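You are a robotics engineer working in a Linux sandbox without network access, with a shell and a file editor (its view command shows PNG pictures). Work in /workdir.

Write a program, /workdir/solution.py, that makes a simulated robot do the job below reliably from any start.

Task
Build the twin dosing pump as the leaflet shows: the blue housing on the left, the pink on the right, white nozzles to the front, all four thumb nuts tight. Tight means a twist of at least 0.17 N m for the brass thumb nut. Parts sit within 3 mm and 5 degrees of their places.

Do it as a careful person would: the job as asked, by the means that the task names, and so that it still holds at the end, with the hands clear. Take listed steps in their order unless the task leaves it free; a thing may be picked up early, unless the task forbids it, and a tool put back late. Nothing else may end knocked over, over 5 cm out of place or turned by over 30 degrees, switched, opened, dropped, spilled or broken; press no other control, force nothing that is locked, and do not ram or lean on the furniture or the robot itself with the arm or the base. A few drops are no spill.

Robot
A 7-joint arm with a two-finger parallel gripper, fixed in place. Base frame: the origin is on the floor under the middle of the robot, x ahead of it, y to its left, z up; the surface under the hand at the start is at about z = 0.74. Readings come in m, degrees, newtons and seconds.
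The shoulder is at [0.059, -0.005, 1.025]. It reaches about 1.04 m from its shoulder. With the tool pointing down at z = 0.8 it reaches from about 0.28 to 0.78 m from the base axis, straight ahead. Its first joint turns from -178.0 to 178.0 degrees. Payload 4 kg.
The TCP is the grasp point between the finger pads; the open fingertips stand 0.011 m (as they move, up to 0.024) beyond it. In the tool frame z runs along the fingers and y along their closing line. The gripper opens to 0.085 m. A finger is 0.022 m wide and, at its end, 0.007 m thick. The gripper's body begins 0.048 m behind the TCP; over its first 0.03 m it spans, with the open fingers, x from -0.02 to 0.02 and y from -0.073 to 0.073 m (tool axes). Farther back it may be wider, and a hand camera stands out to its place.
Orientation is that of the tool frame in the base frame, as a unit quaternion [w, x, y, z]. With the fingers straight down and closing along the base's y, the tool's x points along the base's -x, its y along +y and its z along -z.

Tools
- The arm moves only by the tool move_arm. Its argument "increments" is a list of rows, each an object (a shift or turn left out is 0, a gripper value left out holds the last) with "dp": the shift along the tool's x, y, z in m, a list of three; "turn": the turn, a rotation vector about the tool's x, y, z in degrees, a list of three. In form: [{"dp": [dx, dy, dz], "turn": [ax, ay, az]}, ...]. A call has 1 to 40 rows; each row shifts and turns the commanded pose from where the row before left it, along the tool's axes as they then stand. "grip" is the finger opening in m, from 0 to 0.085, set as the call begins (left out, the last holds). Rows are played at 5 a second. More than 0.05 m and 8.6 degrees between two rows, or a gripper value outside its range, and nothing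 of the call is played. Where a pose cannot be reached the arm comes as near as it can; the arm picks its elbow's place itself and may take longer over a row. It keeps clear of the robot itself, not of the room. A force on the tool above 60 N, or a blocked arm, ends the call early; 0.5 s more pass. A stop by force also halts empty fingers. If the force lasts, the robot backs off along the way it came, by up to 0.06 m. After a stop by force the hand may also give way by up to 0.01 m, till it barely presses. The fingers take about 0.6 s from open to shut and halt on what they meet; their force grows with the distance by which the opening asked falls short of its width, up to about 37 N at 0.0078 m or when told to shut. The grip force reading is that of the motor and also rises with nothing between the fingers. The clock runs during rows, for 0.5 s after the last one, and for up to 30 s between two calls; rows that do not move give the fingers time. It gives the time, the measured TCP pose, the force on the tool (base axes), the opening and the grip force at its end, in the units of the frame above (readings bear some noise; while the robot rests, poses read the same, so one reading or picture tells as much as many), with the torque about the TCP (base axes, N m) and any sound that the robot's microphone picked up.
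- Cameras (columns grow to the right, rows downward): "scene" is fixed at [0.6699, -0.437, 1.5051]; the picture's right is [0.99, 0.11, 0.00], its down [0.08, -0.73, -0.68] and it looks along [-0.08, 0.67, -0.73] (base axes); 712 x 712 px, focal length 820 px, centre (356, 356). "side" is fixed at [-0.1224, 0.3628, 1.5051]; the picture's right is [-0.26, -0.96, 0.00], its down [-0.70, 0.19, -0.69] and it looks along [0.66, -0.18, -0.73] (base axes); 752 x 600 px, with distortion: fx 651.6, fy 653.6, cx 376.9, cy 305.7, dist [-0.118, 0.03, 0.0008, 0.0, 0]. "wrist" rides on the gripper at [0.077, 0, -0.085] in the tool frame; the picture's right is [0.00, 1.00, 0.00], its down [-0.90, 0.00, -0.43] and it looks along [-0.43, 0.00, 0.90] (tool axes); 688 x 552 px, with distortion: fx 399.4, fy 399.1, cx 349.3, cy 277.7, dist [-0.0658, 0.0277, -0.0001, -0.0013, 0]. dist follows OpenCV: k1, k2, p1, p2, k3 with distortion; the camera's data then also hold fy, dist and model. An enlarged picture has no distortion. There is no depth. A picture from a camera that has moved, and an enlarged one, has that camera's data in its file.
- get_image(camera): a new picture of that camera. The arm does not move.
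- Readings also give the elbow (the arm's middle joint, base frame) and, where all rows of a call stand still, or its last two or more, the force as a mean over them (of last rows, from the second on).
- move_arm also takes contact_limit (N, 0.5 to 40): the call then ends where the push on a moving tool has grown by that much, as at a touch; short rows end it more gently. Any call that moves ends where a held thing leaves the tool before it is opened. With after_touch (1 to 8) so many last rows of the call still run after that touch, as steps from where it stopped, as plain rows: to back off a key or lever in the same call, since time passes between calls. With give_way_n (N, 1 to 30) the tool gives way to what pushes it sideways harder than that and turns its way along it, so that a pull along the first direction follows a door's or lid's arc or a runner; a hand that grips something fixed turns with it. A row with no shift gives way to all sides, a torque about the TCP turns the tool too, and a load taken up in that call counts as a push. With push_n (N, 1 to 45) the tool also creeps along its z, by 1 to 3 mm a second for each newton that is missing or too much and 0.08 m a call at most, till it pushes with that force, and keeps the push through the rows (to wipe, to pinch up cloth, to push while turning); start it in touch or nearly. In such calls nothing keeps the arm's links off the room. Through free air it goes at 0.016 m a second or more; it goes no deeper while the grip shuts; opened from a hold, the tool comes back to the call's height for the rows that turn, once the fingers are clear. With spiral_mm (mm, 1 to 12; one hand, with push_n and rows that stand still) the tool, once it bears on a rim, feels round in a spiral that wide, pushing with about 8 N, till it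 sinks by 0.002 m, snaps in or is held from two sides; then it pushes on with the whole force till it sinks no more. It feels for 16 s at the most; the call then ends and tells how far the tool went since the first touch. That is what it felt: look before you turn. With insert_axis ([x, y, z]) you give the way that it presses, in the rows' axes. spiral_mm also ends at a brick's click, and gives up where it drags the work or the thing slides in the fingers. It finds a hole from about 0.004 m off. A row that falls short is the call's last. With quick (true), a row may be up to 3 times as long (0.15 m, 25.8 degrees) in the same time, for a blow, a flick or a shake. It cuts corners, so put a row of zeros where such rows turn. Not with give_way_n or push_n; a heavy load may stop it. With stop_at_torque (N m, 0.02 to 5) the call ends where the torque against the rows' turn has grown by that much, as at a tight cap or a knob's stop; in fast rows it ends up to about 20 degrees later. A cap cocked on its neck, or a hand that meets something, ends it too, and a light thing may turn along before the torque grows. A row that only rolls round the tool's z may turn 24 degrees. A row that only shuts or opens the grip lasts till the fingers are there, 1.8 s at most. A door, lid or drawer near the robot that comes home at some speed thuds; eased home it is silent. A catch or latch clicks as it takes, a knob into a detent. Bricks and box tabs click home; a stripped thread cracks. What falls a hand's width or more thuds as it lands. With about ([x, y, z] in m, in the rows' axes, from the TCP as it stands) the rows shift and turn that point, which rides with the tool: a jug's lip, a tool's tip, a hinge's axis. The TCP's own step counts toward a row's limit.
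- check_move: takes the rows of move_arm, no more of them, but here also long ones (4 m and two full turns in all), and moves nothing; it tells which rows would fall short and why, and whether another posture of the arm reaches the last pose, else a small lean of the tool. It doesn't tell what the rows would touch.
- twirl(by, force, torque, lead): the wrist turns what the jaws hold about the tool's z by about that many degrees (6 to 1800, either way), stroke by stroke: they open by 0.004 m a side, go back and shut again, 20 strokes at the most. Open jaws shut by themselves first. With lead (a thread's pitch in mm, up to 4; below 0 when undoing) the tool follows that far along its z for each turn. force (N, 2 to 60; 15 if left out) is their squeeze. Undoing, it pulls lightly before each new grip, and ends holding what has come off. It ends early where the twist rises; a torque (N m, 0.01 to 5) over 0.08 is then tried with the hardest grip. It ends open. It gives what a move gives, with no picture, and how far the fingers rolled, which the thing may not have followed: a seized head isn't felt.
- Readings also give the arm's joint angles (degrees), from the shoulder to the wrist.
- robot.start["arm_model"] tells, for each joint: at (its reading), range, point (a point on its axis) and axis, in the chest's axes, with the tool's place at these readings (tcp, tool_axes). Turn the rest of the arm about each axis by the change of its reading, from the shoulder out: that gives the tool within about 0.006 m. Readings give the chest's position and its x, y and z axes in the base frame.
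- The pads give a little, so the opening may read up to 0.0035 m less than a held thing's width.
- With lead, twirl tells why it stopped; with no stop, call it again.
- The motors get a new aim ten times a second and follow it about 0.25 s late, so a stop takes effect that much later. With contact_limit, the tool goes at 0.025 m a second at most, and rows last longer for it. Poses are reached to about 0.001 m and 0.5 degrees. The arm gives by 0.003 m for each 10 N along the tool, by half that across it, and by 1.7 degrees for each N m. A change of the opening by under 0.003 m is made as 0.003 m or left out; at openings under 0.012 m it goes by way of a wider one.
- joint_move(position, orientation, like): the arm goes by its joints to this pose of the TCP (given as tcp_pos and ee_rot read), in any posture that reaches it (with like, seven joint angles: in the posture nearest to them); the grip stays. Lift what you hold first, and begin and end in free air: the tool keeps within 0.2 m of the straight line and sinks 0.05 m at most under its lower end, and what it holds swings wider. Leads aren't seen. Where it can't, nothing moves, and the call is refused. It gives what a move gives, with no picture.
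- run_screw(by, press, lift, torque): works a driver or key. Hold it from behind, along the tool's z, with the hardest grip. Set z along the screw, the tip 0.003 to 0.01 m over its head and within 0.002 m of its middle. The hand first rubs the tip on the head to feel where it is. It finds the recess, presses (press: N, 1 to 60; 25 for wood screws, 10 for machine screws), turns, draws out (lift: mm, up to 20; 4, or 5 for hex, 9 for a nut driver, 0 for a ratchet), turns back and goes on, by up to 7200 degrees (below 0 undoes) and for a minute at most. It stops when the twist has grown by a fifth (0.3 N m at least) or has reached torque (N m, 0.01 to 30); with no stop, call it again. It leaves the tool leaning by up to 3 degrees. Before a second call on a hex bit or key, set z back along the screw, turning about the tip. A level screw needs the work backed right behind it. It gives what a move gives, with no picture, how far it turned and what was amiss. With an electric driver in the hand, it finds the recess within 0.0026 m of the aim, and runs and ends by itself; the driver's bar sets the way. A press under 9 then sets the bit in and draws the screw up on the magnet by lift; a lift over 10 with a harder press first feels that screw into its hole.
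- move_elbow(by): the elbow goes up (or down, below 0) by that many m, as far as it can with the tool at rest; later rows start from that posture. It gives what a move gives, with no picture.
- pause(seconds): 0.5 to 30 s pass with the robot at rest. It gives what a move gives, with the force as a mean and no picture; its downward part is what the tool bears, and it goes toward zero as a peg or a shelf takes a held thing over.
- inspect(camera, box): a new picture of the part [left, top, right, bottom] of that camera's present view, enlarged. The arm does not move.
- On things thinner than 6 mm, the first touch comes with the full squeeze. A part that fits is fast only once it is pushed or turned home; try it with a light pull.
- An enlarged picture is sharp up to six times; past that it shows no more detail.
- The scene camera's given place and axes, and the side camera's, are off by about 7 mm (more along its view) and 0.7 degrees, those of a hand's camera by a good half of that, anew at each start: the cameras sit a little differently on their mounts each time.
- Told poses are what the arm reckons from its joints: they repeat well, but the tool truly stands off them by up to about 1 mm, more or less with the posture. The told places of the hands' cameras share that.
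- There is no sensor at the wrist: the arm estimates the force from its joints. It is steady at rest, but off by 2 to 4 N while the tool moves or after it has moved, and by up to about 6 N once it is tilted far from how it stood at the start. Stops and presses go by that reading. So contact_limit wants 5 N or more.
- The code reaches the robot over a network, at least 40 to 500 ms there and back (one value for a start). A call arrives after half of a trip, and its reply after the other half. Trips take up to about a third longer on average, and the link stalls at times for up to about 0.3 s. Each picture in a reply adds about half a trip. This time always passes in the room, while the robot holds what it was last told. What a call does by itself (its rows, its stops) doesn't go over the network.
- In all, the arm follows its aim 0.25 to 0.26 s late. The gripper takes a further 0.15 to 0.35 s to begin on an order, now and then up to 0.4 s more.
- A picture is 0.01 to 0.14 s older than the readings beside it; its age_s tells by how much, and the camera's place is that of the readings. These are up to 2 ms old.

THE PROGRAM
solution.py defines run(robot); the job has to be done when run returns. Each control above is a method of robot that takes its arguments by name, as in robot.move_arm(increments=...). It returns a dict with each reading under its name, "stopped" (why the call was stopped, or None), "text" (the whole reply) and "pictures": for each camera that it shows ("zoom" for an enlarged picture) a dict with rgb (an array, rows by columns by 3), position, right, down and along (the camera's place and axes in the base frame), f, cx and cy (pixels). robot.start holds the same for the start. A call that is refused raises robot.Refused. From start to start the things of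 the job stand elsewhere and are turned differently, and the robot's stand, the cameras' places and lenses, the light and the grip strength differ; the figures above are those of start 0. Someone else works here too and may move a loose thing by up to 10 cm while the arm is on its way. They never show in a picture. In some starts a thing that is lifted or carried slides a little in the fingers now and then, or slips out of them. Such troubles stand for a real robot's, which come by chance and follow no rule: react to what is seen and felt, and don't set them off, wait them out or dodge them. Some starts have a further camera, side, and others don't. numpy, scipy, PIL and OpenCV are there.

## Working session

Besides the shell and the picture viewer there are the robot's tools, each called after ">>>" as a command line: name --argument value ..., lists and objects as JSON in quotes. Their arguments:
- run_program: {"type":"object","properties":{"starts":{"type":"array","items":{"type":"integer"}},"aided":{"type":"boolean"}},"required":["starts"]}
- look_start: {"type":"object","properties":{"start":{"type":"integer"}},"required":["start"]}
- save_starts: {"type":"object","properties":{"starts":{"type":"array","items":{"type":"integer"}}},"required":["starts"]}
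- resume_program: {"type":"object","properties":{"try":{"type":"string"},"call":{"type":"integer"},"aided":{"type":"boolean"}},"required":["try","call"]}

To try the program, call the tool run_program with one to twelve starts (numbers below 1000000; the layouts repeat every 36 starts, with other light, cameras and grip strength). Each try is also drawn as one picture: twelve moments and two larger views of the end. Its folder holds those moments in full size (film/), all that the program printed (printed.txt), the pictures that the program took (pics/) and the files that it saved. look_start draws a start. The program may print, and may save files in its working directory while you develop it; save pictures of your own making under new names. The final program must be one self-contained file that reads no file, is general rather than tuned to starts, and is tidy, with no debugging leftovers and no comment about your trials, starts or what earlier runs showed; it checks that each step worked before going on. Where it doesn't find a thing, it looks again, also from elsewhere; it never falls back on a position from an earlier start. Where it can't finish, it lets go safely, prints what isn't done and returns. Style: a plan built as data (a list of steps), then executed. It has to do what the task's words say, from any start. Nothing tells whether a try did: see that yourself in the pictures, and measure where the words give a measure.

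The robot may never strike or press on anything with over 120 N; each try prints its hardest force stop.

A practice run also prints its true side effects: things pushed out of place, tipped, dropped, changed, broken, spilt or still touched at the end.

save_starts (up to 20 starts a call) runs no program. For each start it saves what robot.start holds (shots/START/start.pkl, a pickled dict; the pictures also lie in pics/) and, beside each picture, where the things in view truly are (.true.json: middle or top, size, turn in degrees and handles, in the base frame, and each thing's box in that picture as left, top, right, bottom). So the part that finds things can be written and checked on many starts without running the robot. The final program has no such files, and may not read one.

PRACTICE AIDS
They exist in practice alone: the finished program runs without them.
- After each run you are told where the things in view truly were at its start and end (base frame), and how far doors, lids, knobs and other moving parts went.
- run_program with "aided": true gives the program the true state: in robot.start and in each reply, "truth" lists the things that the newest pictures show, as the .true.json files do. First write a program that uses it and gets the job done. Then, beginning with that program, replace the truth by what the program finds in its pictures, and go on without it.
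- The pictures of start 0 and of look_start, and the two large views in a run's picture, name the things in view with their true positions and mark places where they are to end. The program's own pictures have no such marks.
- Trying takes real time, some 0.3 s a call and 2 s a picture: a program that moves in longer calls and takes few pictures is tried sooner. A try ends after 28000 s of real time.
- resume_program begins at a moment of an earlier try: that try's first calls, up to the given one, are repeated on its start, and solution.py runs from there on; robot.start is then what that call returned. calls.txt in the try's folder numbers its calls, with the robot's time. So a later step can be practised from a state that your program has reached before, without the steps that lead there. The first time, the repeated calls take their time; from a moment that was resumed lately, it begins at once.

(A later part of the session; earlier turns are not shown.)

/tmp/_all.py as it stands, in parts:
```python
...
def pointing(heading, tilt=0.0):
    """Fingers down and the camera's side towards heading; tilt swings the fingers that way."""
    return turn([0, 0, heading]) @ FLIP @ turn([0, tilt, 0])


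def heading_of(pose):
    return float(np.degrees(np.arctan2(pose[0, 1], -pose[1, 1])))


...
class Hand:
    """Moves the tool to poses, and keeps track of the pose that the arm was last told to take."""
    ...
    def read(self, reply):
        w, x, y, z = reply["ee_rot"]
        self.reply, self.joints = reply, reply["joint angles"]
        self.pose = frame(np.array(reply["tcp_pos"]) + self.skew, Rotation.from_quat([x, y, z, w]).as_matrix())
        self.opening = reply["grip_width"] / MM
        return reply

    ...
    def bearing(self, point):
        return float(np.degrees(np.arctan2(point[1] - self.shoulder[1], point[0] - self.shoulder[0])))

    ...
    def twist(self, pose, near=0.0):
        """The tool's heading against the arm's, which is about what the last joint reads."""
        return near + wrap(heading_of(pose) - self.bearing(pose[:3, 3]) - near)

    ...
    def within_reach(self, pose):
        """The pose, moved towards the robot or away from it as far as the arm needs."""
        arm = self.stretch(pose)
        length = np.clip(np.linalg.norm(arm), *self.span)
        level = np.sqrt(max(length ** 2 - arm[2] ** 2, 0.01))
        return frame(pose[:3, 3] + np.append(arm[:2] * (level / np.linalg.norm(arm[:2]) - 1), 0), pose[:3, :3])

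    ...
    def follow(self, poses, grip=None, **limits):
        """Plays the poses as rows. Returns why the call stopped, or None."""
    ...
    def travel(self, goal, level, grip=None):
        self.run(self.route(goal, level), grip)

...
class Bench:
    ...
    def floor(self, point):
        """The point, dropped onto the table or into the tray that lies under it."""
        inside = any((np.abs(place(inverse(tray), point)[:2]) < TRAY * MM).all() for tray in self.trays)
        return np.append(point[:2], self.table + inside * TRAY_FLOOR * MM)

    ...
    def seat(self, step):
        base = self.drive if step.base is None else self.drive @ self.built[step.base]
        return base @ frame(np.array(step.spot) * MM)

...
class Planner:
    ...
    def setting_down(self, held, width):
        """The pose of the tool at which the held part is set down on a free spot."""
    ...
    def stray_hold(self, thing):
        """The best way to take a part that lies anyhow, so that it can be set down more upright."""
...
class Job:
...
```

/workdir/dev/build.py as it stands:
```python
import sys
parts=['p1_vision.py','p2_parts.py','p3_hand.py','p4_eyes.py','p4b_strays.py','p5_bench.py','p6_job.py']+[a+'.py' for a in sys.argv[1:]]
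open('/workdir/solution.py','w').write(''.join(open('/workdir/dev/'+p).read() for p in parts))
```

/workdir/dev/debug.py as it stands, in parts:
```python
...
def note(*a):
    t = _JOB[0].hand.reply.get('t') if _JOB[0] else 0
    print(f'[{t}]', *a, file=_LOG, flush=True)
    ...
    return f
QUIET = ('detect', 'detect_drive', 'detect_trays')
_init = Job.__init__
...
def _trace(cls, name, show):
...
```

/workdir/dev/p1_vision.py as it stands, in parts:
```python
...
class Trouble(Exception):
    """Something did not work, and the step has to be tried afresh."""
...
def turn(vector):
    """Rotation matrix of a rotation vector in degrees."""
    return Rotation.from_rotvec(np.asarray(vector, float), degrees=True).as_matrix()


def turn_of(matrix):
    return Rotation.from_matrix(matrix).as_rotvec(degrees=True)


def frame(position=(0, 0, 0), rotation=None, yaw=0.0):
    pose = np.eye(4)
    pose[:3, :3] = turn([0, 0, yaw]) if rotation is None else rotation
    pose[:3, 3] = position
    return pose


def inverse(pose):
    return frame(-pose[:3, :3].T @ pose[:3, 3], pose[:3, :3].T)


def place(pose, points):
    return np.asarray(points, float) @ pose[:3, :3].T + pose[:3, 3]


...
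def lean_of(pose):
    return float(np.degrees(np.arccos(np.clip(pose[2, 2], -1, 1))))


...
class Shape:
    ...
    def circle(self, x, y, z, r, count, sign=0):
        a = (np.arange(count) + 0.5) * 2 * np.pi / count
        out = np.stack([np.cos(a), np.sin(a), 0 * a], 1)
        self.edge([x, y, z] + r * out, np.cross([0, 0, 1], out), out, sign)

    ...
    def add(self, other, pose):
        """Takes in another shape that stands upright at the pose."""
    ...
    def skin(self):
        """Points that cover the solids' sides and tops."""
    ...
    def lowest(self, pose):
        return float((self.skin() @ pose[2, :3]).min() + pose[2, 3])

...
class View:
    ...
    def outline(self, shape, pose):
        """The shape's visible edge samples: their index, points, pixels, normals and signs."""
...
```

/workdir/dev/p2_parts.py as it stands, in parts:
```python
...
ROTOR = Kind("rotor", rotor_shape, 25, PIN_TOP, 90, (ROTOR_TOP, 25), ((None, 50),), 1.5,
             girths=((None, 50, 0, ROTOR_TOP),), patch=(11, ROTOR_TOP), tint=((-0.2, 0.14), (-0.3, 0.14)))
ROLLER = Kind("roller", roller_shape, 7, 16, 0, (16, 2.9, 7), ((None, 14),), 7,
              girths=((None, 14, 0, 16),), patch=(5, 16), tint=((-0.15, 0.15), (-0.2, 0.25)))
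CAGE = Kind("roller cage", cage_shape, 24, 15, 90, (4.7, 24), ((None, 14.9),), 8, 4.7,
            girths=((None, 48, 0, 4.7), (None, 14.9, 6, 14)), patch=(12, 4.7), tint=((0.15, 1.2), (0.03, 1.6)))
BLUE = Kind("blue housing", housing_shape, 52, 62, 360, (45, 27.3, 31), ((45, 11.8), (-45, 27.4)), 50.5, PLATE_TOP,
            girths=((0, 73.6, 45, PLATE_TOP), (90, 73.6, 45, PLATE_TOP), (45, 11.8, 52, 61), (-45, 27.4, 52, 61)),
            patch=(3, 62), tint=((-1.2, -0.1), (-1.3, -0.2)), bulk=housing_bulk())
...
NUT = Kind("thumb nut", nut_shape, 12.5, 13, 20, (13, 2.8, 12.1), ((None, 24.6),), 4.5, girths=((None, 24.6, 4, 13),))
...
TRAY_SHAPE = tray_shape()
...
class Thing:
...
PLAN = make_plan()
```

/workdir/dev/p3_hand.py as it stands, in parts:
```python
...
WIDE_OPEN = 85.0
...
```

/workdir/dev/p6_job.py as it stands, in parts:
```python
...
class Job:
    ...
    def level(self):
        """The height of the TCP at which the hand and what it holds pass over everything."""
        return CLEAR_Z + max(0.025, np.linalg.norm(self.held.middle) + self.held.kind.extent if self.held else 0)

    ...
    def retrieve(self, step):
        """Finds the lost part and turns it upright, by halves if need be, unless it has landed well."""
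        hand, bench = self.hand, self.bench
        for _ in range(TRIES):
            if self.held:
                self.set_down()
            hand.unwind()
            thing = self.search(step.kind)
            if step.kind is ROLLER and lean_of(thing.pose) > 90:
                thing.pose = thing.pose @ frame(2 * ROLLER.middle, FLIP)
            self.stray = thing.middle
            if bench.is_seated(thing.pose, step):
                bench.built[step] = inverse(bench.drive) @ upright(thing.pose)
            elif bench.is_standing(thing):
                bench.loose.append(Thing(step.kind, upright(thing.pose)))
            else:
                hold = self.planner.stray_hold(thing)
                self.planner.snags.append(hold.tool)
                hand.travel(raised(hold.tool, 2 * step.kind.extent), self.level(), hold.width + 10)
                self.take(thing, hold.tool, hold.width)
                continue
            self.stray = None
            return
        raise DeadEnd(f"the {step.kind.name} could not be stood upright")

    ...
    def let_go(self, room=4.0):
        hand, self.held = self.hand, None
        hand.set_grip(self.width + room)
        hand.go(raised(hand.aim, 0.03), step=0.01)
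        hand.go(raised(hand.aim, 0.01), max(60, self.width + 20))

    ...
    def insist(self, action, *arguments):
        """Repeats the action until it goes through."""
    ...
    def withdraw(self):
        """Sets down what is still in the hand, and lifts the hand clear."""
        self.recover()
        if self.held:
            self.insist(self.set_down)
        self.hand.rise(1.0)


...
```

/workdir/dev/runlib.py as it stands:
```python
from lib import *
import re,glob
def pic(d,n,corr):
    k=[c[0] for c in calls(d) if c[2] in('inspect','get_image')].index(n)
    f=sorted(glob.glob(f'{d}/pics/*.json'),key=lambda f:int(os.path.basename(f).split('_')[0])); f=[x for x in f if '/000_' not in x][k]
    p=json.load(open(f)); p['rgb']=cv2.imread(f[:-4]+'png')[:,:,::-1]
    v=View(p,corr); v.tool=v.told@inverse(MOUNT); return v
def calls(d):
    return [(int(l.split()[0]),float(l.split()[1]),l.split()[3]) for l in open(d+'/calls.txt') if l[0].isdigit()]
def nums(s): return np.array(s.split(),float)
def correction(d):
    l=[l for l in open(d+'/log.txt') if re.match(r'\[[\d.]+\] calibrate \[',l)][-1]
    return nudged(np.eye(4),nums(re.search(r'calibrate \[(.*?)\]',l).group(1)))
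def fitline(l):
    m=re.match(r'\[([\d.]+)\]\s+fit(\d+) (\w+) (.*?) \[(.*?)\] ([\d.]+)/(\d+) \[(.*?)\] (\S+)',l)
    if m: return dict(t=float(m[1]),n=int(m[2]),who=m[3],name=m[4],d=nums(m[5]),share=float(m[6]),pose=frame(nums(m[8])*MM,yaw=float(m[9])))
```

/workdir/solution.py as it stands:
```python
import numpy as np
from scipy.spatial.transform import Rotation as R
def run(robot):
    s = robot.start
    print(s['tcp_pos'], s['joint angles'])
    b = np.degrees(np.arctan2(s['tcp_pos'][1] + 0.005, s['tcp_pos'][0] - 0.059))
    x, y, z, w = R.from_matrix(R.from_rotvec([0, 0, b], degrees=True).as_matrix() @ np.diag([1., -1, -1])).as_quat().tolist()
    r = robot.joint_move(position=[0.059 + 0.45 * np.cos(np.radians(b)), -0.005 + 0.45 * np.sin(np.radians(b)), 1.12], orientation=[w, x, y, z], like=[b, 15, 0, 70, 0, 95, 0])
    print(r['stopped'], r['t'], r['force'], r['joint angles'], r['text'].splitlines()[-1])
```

```bash
cd /workdir/dev
cat > t_plan.py <<'EOF'
from lib import *
class R:
    start=pickle.load(open('/workdir/shots/3/start.pkl','rb'))
    def check_move(self,increments): return {'text':'ok'}
hand=Hand(R()); b=Bench(); b.drive=frame([0.45,0.3,0.74],yaw=30); b.trays=[frame([0.55,-0.05,0.74],yaw=10)]
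b.fixtures=[place(t,TRAY_SHAPE.skin()) for t in b.trays]; b.spots=[b.trays[0][:3,3]]
P=Planner(b,hand)
def tilt(t): return turn_of(pointing(heading_of(t)).T@t[:3,:3])[1]
for kind,leans in ((NUT,(180,90)),(ROLLER,(90,)),(CAGE,(180,150,10)),(ROTOR,(180,113)),(BLUE,(180,83))):
  for lean in leans:
    for head,r in ((0,0.5),(90,0.5),(180,0.5),(45,0.68),(180,0.68),(90,0.36)):
        pose=frame([0,0,0],turn([0,0,head])@turn([0,lean,0])); pose[:3,3]=b.floor(np.array([0.06+r,-0.03,0]))-[0,0,kind.bulk.lowest(pose)]
        th=Thing(kind,pose); t0=time.process_time()
        try: h=P.stray_hold(th)
        except Trouble as e: print(kind.name,lean,head,r,e); continue
        held=Thing(kind,inverse(h.tool)@pose); t=P.setting_down(held,h.width)
        print(f'{kind.name[:6]} lean {lean} head {head} r {r}: w {h.width} twist {hand.twist(h.tool):.0f} tilt {tilt(h.tool):.0f} cost {h.cost:.0f} -> twist {hand.twist(t):.0f} tilt {tilt(t):.0f} lean {lean_of(t@held.pose):.0f} fall {(kind.bulk.lowest(t@held.pose)-0.744)*1e3:.1f}  {time.process_time()-t0:.1f}s')
EOF
python3 t_plan.py
```

```text
thumb  lean 180 head 0 r 0.5: w 24.6 twist -98 tilt 60 cost 48 -> twist -82 tilt -40 lean 80 fall 3.3  0.6s
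thumb  lean 180 head 90 r 0.5: w 24.6 twist 95 tilt 60 cost 48 -> twist -82 tilt -40 lean 80 fall 3.2  0.6s
thumb  lean 180 head 180 r 0.5: w 24.6 twist -98 tilt 60 cost 48 -> twist -82 tilt -40 lean 80 fall 3.3  0.5s
thumb  lean 180 head 45 r 0.68: w 24.6 twist -74 tilt 60 cost 49 -> twist -82 tilt -40 lean 80 fall 3.2  0.5s
thumb  lean 180 head 180 r 0.68: w 24.6 twist -79 tilt 60 cost 49 -> twist -82 tilt -40 lean 80 fall 3.3  0.5s
thumb  lean 180 head 90 r 0.36: w 24.6 twist 97 tilt 60 cost 47 -> twist -82 tilt -40 lean 80 fall 3.2  0.5s
thumb  lean 90 head 0 r 0.5: w 24.6 twist 3 tilt -36 cost 7 -> twist -101 tilt 54 lean 0 fall 0.7  0.4s
thumb  lean 90 head 90 r 0.5: w 24.6 twist 91 tilt -30 cost 9 -> twist -101 tilt 60 lean 0 fall 1.0  0.5s
thumb  lean 90 head 180 r 0.5: w 24.6 twist 4 tilt 18 cost 17 -> twist 20 tilt -45 lean 27 fall 0.6  0.4s
thumb  lean 90 head 45 r 0.68: w 24.6 twist 47 tilt -6 cost 13 -> twist -100 tilt 65 lean 19 fall 0.7  0.3s
thumb  lean 90 head 180 r 0.68: w 24.6 twist 3 tilt 24 cost 14 -> twist 20 tilt -45 lean 21 fall 0.8  0.4s
thumb  lean 90 head 90 r 0.36: w 24.6 twist 91 tilt -30 cost 14 -> twist -101 tilt 60 lean 0 fall 1.0  0.8s
roller lean 90 head 0 r 0.5: w 14 twist 3 tilt -24 cost 11 -> twist -101 tilt 60 lean 6 fall 0.4  0.4s
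roller lean 90 head 90 r 0.5: w 14 twist 91 tilt -24 cost 13 -> twist -101 tilt 60 lean 6 fall 0.4  0.4s
roller lean 90 head 180 r 0.5: w 14 twist 4 tilt 12 cost 18 -> twist 20 tilt -45 lean 33 fall 0.6  0.4s
roller lean 90 head 45 r 0.68: w 14 twist 47 tilt -6 cost 15 -> twist -101 tilt 65 lean 19 fall 1.3  0.4s
roller lean 90 head 180 r 0.68: w 14 twist 3 tilt 24 cost 16 -> twist 20 tilt -45 lean 21 fall 0.7  0.4s
roller lean 90 head 90 r 0.36: w 14 twist -85 tilt 12 cost 47 -> twist 94 tilt -15 lean 63 fall 1.7  2.9s
roller lean 180 head 0 r 0.5: w 48 twist 3 tilt -42 cost 35 -> twist -86 tilt 65 lean 73 fall 0.0  0.8s
roller lean 180 head 90 r 0.5: w 48 twist -6 tilt -42 cost 35 -> twist -86 tilt 65 lean 73 fall 0.0  0.8s
roller lean 180 head 180 r 0.5: w 48 twist 3 tilt -42 cost 35 -> twist -86 tilt 65 lean 73 fall 0.0  0.7s
roller lean 180 head 45 r 0.68: w 48 twist 87 tilt -42 cost 37 -> twist -86 tilt 65 lean 73 fall 0.0  0.8s
roller lean 180 head 180 r 0.68: w 48 twist -97 tilt -42 cost 38 -> twist -86 tilt 65 lean 73 fall 0.0  0.7s
roller lean 180 head 90 r 0.36: w 48 twist -45 tilt -42 cost 35 -> twist -86 tilt 65 lean 73 fall 0.0  0.9s
roller lean 150 head 0 r 0.5: w 48 twist 3 tilt -42 cost 22 -> twist 98 tilt 65 lean 43 fall 0.0  0.5s
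roller lean 150 head 90 r 0.5: w 48 twist 92 tilt -42 cost 25 -> twist 98 tilt 65 lean 43 fall 0.0  0.6s
roller lean 150 head 180 r 0.5: w 48 twist 3 tilt 18 cost 37 -> twist 64 tilt -50 lean 82 fall 0.0  0.6s
roller lean 150 head 45 r 0.68: w 48 twist 64 tilt -24 cost 34 -> twist -87 tilt 65 lean 63 fall 0.0  0.5s
roller lean 150 head 180 r 0.68: w 48 twist 3 tilt 30 cost 32 -> twist 64 tilt -50 lean 70 fall -0.0  0.6s
roller lean 150 head 90 r 0.36: w 48 twist 93 tilt -42 cost 26 -> twist 98 tilt 65 lean 43 fall 0.0  0.6s
roller lean 10 head 0 r 0.5: w 14.9 twist 3 tilt -6 cost 3 -> twist 6 tilt 4 lean 0 fall 0.0  1.0s
roller lean 10 head 90 r 0.5: w 14.9 twist -87 tilt -0 cost 4 -> twist 6 tilt -10 lean 0 fall 0.0  1.3s
roller lean 10 head 180 r 0.5: w 14.9 twist 3 tilt -0 cost 3 -> twist 6 tilt -10 lean 0 fall 0.0  1.0s
roller lean 10 head 45 r 0.68: w 14.9 twist 47 tilt -6 cost 3 -> twist 6 tilt 4 lean 0 fall 0.0  1.0s
roller lean 10 head 180 r 0.68: w 14.9 twist 3 tilt -0 cost 3 -> twist 6 tilt -10 lean 0 fall 0.0  0.9s
roller lean 10 head 90 r 0.36: w 14.9 twist -86 tilt -0 cost 4 -> twist 6 tilt -10 lean 0 fall 0.0  1.6s
rotor lean 180 head 0 r 0.5: w 50 twist -36 tilt -48 cost 31 -> twist 83 tilt 70 lean 62 fall 0.0  0.7s
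rotor lean 180 head 90 r 0.5: w 50 twist 33 tilt -48 cost 31 -> twist 83 tilt 70 lean 62 fall 0.0  0.6s
rotor lean 180 head 180 r 0.5: w 50 twist -36 tilt -48 cost 31 -> twist 83 tilt 70 lean 62 fall 0.0  0.6s
rotor lean 180 head 45 r 0.68: w 50 twist -91 tilt -48 cost 34 -> twist 83 tilt 70 lean 62 fall -0.0  0.7s
rotor lean 180 head 180 r 0.68: w 50 twist 102 tilt -48 cost 36 -> twist 83 tilt 70 lean 62 fall 0.0  0.8s
rotor lean 180 head 90 r 0.36: w 50 twist -24 tilt -48 cost 31 -> twist 83 tilt 70 lean 62 fall 0.0  0.7s
rotor lean 113 head 0 r 0.5: w 50 twist 3 tilt -36 cost 12 -> twist -100 tilt 65 lean 12 fall 0.3  0.4s
rotor lean 113 head 90 r 0.5: w 50 twist 91 tilt -48 cost 13 -> twist -100 tilt 60 lean 5 fall 0.4  0.5s
rotor lean 113 head 180 r 0.5: w 50 twist 3 tilt 18 cost 23 -> twist 64 tilt -50 lean 45 fall 0.2  0.5s
rotor lean 113 head 45 r 0.68: w 50 twist 55 tilt -24 cost 19 -> twist 98 tilt 65 lean 25 fall 0.4  0.4s
rotor lean 113 head 180 r 0.68: w 50 twist 3 tilt 30 cost 19 -> twist 20 tilt -45 lean 38 fall 0.0  0.4s
rotor lean 113 head 90 r 0.36: w 50 twist 92 tilt -48 cost 13 -> twist -100 tilt 60 lean 5 fall 0.4  0.6s
blue h lean 180 head 0 r 0.5: w 73.6 twist -86 tilt -18 cost 44 -> twist 95 tilt 70 lean 92 fall -0.0  2.9s
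blue h lean 180 head 90 r 0.5: w 73.6 twist 3 tilt -24 cost 43 -> twist 96 tilt 70 lean 86 fall 0.0  2.7s
blue h lean 180 head 180 r 0.5: w 73.6 twist -86 tilt -18 cost 44 -> twist 95 tilt 70 lean 92 fall 0.0  2.9s
blue h lean 180 head 45 r 0.68: w 73.6 twist -42 tilt -6 cost 45 -> twist 95 tilt 70 lean 104 fall 0.0  1.5s
blue h lean 180 head 180 r 0.68: w 73.6 twist -88 tilt -24 cost 44 -> twist 96 tilt 70 lean 86 fall 0.0  1.8s
blue h lean 180 head 90 r 0.36: w 73.6 twist 5 tilt 0 cost 49 -> twist 95 tilt 70 lean 110 fall -0.0  5.3s
blue h lean 83 head 0 r 0.5: w 73.6 twist 3 tilt -30 cost 3 -> twist -100 tilt 53 lean 0 fall 0.0  0.1s
blue h lean 83 head 90 r 0.5: w 73.6 twist 88 tilt -18 cost 4 -> twist 97 tilt 65 lean 0 fall 0.0  0.1s
blue h lean 83 head 180 r 0.5: w 73.6 twist 4 tilt 18 cost 9 -> twist 35 tilt -55 lean 10 fall 0.0  0.1s
blue h lean 83 head 45 r 0.68: w 73.6 twist 45 tilt 0 cost 10 -> twist 96 tilt 70 lean 13 fall -0.0  0.1s
blue h lean 83 head 180 r 0.68: w 73.6 twist 3 tilt 24 cost 5 -> twist 35 tilt -55 lean 4 fall 0.0  0.1s
blue h lean 83 head 90 r 0.36: w 73.6 twist 87 tilt -12 cost 5 -> twist 97 tilt 70 lean 1 fall 0.0  0.1s
```

```bash
cd /workdir/dev && python3 - <<'EOF'
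def sub(f, a, b, n=1):
    s=open(f).read()
    assert s.count(a)==n, (f, a, s.count(a))
    open(f,'w').write(s.replace(a,b))
sub('p6_job.py',"            if step.kind is ROLLER and lean_of(thing.pose) > 90:\n","            if step.kind is ROLLER and thing.pose[:3, 2] @ thing.position < 0:\n                # Either end may be its top; the one that points up or away from the robot is the easier.\n")
sub('debug.py',"QUIET = ('detect', 'detect_drive', 'detect_trays')","QUIET = ('detect', 'detect_drive', 'detect_trays', 'stray_fits', 'triangulate', 'fit_stray')")
open('debug.py','a').write('''_tri, _NEX = triangulate, [0]
def triangulate(kind, spot, views):
    f = _tri(kind, spot, views); _NEX[0] += 1; ims = []
    for v in views:
        im = v.rgb[:, :, ::-1].copy()
        for p in v.outline(kind.allround, f.pose)[2]:
            cv2.circle(im, (int(round(p[0] * 16)), int(round(p[1] * 16))), 24, (0, 255, 0), -1, cv2.LINE_AA, 4)
        ims.append(cv2.resize(im, (400, 320), interpolation=cv2.INTER_AREA))
    cv2.imwrite(f'ex{_NEX[0]:02d}.jpg', np.hstack(ims))
    pickle.dump((kind.name, spot, [(cv2.imencode('.jpg', v.rgb, [1, 95])[1], v.pose, v.focal, v.centre, v.tool) for v in views], f.pose), open(f'ex{_NEX[0]:02d}.pkl', 'wb'))
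    note('  ex', _NEX[0]); return f
_trace(Planner, 'stray_hold', _hold)
_trace(Job, 'search', lambda s, a, r: 'found')
_trace(Job, 'retrieve', lambda s, a, r: f'RETRIEVED {a[0].name} {"in seat" if a[0] in s.bench.built else ""}')
_recover = Job.recover
def _recover2(self):
    had = self.held; _recover(self)
    if had and self.held is None: note('DROP', had.kind.name, self.stray * 1e3)
Job.recover = _recover2
''')
EOF
cat > x_drop.py <<'EOF'

# ---- dev: deliberate test drops, no run-down
def _screw(self, step): self.let_go()
Job.screw = _screw
_mount, _DROPPED = Job.mount, set()
def _mount2(self, step):
    if step not in _DROPPED and step in _TEST:
        _DROPPED.add(step); hand = self.hand
        share = _RNG.uniform(0.0, 0.95); at = hand.aim[:3, 3] + share * (self.bench.seat(step)[:3, 3] - hand.aim[:3, 3])
        tilt = _RNG.choice([0, 45, 70, 85, 85]); at[2] = self.level() + 0.02 * (tilt > 50)
        pose = hand.within_reach(frame(at, pointing(hand.bearing(at) + _RNG.choice([-90, 90]), tilt)))
        note('TESTDROP', step.name, round(share, 2), tilt)
        try: hand.travel(pose, self.level())
        except Trouble: pass
        hand.follow([hand.aim] * 3, WIDE_OPEN)
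        raise Trouble('test drop')
    return _mount(self, step)
Job.mount = _mount2
def run(robot):
    global _RNG, _TEST
    _RNG = np.random.default_rng(int(abs(robot.start['tcp_pos'][1]) * 1e4) + SEED)
    job = Job(robot)
    job.insist(job.get_bearings); job.insist(job.survey)
    plan = [PLAN[i] for i in (0, 2, 3, 4, 5, 10, 12, 14, 15)]
    _TEST = [PLAN[i] for i in (0, 2, 3, 10, 12, 14, 15)]
    for step in plan:
        if step.base and step.base not in job.bench.built: continue
        if step.kind is NUT and PLAN[12] not in job.bench.built: continue
        try: job.insist(job.do, step)
        except Trouble as e:
            print('skipped', step.name, e); note('SKIPPED', step.name, e); job.stray = None
            if job.held: break
            _DROPPED.discard(step); _TEST = [s for s in _TEST if s is not step]
            try: job.insist(job.do, step)
            except Trouble: job.stray = None
    job.withdraw()
SEED = 0
EOF
python3 build.py debug x_drop && python3 -c "
import ast;ast.parse(open('/workdir/solution.py').read())"
```

```text
(no output)
```

>>> run_program --starts '[1,5,9,14]'

```text
start 1: the program ran to its end; ended at 1581 s after 874 calls; force stops 0; side effects: none; picture: runs/025_start1/film.png
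truly, at the start (base frame, m): pump drive middle [0.473, 0.079, 0.796], turned -178.0 degrees; rotor middle [0.465, 0.28, 0.759], turned -90.0 degrees; roller middle [0.665, 0.457, 0.752], turned -58.0 degrees; roller middle [0.405, 0.499, 0.748], turned 7.0 degrees; roller middle [0.5, 0.48, 0.752], turned 83.0 degrees; roller middle [0.406, 0.426, 0.748], turned -116.0 degrees; roller cage middle [0.55, 0.28, 0.751], turned -90.0 degrees; blue pump housing middle [0.633, 0.305, 0.775], turned -90.0 degrees; rotor middle [0.465, -0.117, 0.759], turned -89.0 degrees; roller middle [0.354, -0.216, 0.748], turned 102.0 degrees; roller middle [0.352, -0.296, 0.748], turned 151.0 degrees; roller middle [0.389, -0.289, 0.748], turned 29.0 degrees; roller middle [0.679, -0.296, 0.752], turned 60.0 degrees; roller cage middle [0.55, -0.115, 0.751], turned -89.0 degrees; pink pump housing middle [0.634, -0.138, 0.775], turned -89.0 degrees; brass thumb nut middle [0.575, 0.4, 0.75], turned -90.0 degrees
truly, at the end (base frame, m): pump drive middle [0.473, 0.079, 0.796], turned -178.0 degrees; rotor middle [0.465, 0.28, 0.759], turned -90.0 degrees; roller middle [0.665, 0.457, 0.752], turned -58.0 degrees; roller middle [0.405, 0.499, 0.748], turned 7.0 degrees; roller middle [0.529, 0.099, 0.813], turned -66.0 degrees; roller cage middle [0.549, 0.28, 0.751], turned -90.0 degrees; blue pump housing middle [0.529, 0.085, 0.824], turned -178.0 degrees; rotor middle [0.529, 0.081, 0.812], turned -89.0 degrees; roller middle [0.512, 0.081, 0.813], turned -114.0 degrees; roller middle [0.352, -0.296, 0.748], turned 151.0 degrees; roller middle [0.53, 0.064, 0.813], turned 87.0 degrees; roller middle [0.679, -0.296, 0.752], turned 60.0 degrees; roller cage middle [0.53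, 0.082, 0.828], turned 1.0 degrees; pink pump housing middle [0.634, -0.138, 0.775], turned -89.0 degrees; brass thumb nut middle [0.501, 0.051, 0.853], turned 79.0 degrees; brass thumb nut middle [0.556, 0.111, 0.853], turned -73.0 degrees
skipped blue housing no blue housing was found

start 5: the program ran to its end; ended at 3932 s after 1869 calls; force stops 0; side effects: pump pink roller on the floor; picture: runs/025_start5/film.png
truly, at the start (base frame, m): pump drive middle [0.467, -0.183, 0.796], turned -157.0 degrees; rotor middle [0.415, 0.03, 0.759], turned -90.0 degrees; roller middle [0.333, 0.199, 0.748], turned -140.0 degrees; roller middle [0.604, 0.229, 0.752], turned 41.0 degrees; roller middle [0.33, 0.123, 0.748], turned -63.0 degrees; roller middle [0.426, 0.217, 0.752], turned 86.0 degrees; roller cage middle [0.5, 0.03, 0.751], turned -90.0 degrees; blue pump housing middle [0.583, 0.055, 0.775], turned -90.0 degrees; rotor middle [0.415, -0.37, 0.759], turned -90.0 degrees; roller middle [0.511, -0.438, 0.752], turned 136.0 degrees; roller middle [0.335, -0.422, 0.748], turned -36.0 degrees; roller middle [0.563, -0.547, 0.752], turned -101.0 degrees; roller middle [0.3, -0.475, 0.748], turned -113.0 degrees; roller cage middle [0.5, -0.37, 0.751], turned -90.0 degrees; pink pump housing middle [0.583, -0.395, 0.775], turned -90.0 degrees; brass thumb nut middle [0.525, 0.15, 0.75], turned -90.0 degrees
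truly, at the end (base frame, m): pump drive middle [0.467, -0.183, 0.796], turned -157.0 degrees; rotor middle [0.607, -0.094, 0.755], turned 89.0 degrees; roller middle [0.333, 0.199, 0.748], turned -140.0 degrees; roller middle [0.604, 0.229, 0.752], turned 41.0 degrees; roller middle [0.535, -0.153, 0.813], turned -148.0 degrees; roller middle [0.511, -0.144, 0.813], turned -12.0 degrees; roller cage middle [0.459, -0.079, 0.747], turned -40.0 degrees; blue pump housing middle [0.516, -0.157, 0.824], turned -157.0 degrees; rotor middle [0.518, -0.161, 0.812], turned 23.0 degrees; roller middle [0.502, -0.167, 0.813], turned -104.0 degrees; roller middle [-0.368, -1.196, 0.006], turned -23.0 degrees; roller middle [0.525, -0.177, 0.813], turned -68.0 degrees; roller middle [0.3, -0.475, 0.748], turned -113.0 degrees; roller cage middle [0.519, -0.161, 0.828], turned -67.0 degrees; pink pump housing middle [0.586, -0.397, 0.775], turned -90.0 degrees; brass thumb nut middle [0.533, -0.123, 0.853], turned 161.0 degrees
skipped left rotor the fingers did not close on the rotor
skipped roller 2 of the left rotor the fingers met something beside the roller
skipped cage of the left rotor the fingers did not close on the roller cage
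skipped blue housing no blue housing was found

start 9: the program ran to its end; ended at 1923 s after 974 calls; force stops 0; side effects: none; picture: runs/025_start9/film.png
truly, at the start (base frame, m): pump drive middle [0.439, -0.273, 0.796], turned -115.0 degrees; rotor middle [0.423, -0.068, 0.759], turned -89.0 degrees; roller middle [0.389, 0.1, 0.752], turned 106.0 degrees; roller middle [0.431, 0.113, 0.752], turned -30.0 degrees; roller middle [0.579, 0.102, 0.752], turned -56.0 degrees; roller middle [0.329, 0.061, 0.748], turned -128.0 degrees; roller cage middle [0.508, -0.067, 0.751], turned -89.0 degrees; blue pump housing middle [0.591, -0.041, 0.775], turned -89.0 degrees; rotor middle [0.415, -0.47, 0.759], turned -90.0 degrees; roller middle [0.298, -0.593, 0.748], turned -42.0 degrees; roller middle [0.34, -0.612, 0.748], turned -3.0 degrees; roller middle [0.516, -0.631, 0.752], turned -45.0 degrees; roller middle [0.422, -0.626, 0.752], turned -118.0 degrees; roller cage middle [0.5, -0.47, 0.751], turned -90.0 degrees; pink pump housing middle [0.583, -0.495, 0.775], turned -90.0 degrees; brass thumb nut middle [0.531, 0.053, 0.75], turned -89.0 degrees
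truly, at the end (base frame, m): pump drive middle [0.439, -0.273, 0.796], turned -115.0 degrees; rotor middle [0.399, -0.155, 0.755], turned -33.0 degrees; roller middle [0.47, -0.206, 0.813], turned 46.0 degrees; roller middle [0.479, -0.23, 0.813], turned -105.0 degrees; roller middle [0.446, -0.215, 0.813], turned -178.0 degrees; roller middle [0.455, -0.239, 0.813], turned -93.0 degrees; roller cage middle [0.471, 0.016, 0.751], turned -111.0 degrees; blue pump housing middle [0.458, -0.221, 0.824], turned -115.0 degrees; rotor middle [0.462, -0.222, 0.812], turned -114.0 degrees; roller middle [0.298, -0.593, 0.748], turned -42.0 degrees; roller middle [0.34, -0.612, 0.748], turned -3.0 degrees; roller middle [0.516, -0.631, 0.752], turned -45.0 degrees; roller middle [0.422, -0.626, 0.752], turned -118.0 degrees; roller cage middle [0.463, -0.223, 0.828], turned -114.0 degrees; pink pump housing middle [0.583, -0.495, 0.775], turned -90.0 degrees; brass thumb nut middle [0.448, -0.184, 0.853], turned 66.0 degrees
skipped left rotor the rotor lies out of reach
skipped cage of the left rotor the fingers did not close on the roller cage
skipped blue housing no blue housing was found

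start 14: the program ran to its end; ended at 1743 s after 908 calls; force stops 0; side effects: none; picture: runs/025_start14/film.png
truly, at the start (base frame, m): pump drive middle [0.459, -0.216, 0.796], turned -5.0 degrees; rotor middle [0.415, -0.02, 0.759], turned -90.0 degrees; roller middle [0.316, 0.068, 0.748], turned -41.0 degrees; roller middle [0.329, 0.012, 0.748], turned 9.0 degrees; roller middle [0.404, 0.159, 0.752], turned 14.0 degrees; roller middle [0.596, 0.163, 0.752], turned -175.0 degrees; roller cage middle [0.5, -0.02, 0.751], turned -90.0 degrees; blue pump housing middle [0.583, 0.005, 0.775], turned -90.0 degrees; rotor middle [0.415, -0.42, 0.759], turned -90.0 degrees; roller middle [0.303, -0.5, 0.748], turned -170.0 degrees; roller middle [0.322, -0.562, 0.748], turned 75.0 degrees; roller middle [0.35, -0.466, 0.748], turned 47.0 degrees; roller middle [0.604, -0.587, 0.752], turned -47.0 degrees; roller cage middle [0.5, -0.42, 0.751], turned -90.0 degrees; pink pump housing middle [0.583, -0.445, 0.775], turned -90.0 degrees; brass thumb nut middle [0.525, 0.1, 0.75], turned -90.0 degrees
truly, at the end (base frame, m): pump drive middle [0.459, -0.217, 0.796], turned -5.0 degrees; rotor middle [0.404, -0.212, 0.812], turned 177.0 degrees; roller middle [0.405, -0.194, 0.813], turned -64.0 degrees; roller middle [0.422, -0.213, 0.813], turned -171.0 degrees; roller middle [0.404, 0.159, 0.752], turned 14.0 degrees; roller middle [0.596, 0.163, 0.752], turned -175.0 degrees; roller cage middle [0.505, 0.035, 0.751], turned 21.0 degrees; blue pump housing middle [0.403, -0.217, 0.824], turned -5.0 degrees; rotor middle [0.415, -0.42, 0.759], turned -90.0 degrees; roller middle [0.403, -0.23, 0.813], turned -124.0 degrees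; roller middle [0.322, -0.562, 0.748], turned 75.0 degrees; roller middle [0.386, -0.212, 0.813], turned 3.0 degrees; roller middle [0.604, -0.587, 0.752], turned -47.0 degrees; roller cage middle [0.404, -0.212, 0.828], turned -93.0 degrees; pink pump housing middle [0.583, -0.445, 0.775], turned -90.0 degrees; brass thumb nut middle [0.434, -0.186, 0.853], turned -170.0 degrees
skipped blue housing no blue housing was found
```

```bash
cd /workdir; ls dev; ls runs | tail -20; wc -l dev/p*.py
```

```text
bak22
base.py
build.py
cal31.pkl
cal4.pkl
debug.py
det.pkl
e1.py
e2.py
e3.py
e4.py
e5.py
fing.py
fits.py
geo.py
geo2.py
lib.py
m.py
m1.png
m2.png
m31.png
m4.png
mont.py
old_p5_job.py
p1_vision.py
p2_parts.py
p3_hand.py
p4_eyes.py
p4b_strays.py
p5_bench.py
p6_job.py
rep.sh
runlib.py
seg.sh
summ.py
summ2.py
t_ana.py
t_ana2.py
t_cal.py
t_det.py
t_drv.py
t_fix.py
t_fix2.py
t_lay.py
t_m.py
t_noz.py
t_nut.py
t_plan.py
t_rim.py
t_seat.py
t_stray.py
t_w.py
tri31.pkl
tri4.pkl
truth.py
vis.py
x0.pkl
x1.pkl
x_drop.py
x_fast.py
x_none.py
x_nut.py
021_start31
021_start4
022_start10
022_start11
022_start12
022_start13
022_start15
022_start16
022_start17
022_start19
022_start24
022_start3
022_start7
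022_start8
023_start3
024_start11
025_start1
025_start14
025_start5
025_start9
  439 dev/p1_vision.py
  194 dev/p2_parts.py
  271 dev/p3_hand.py
  183 dev/p4_eyes.py
   78 dev/p4b_strays.py
  272 dev/p5_bench.py
  481 dev/p6_job.py
 1918 total
```

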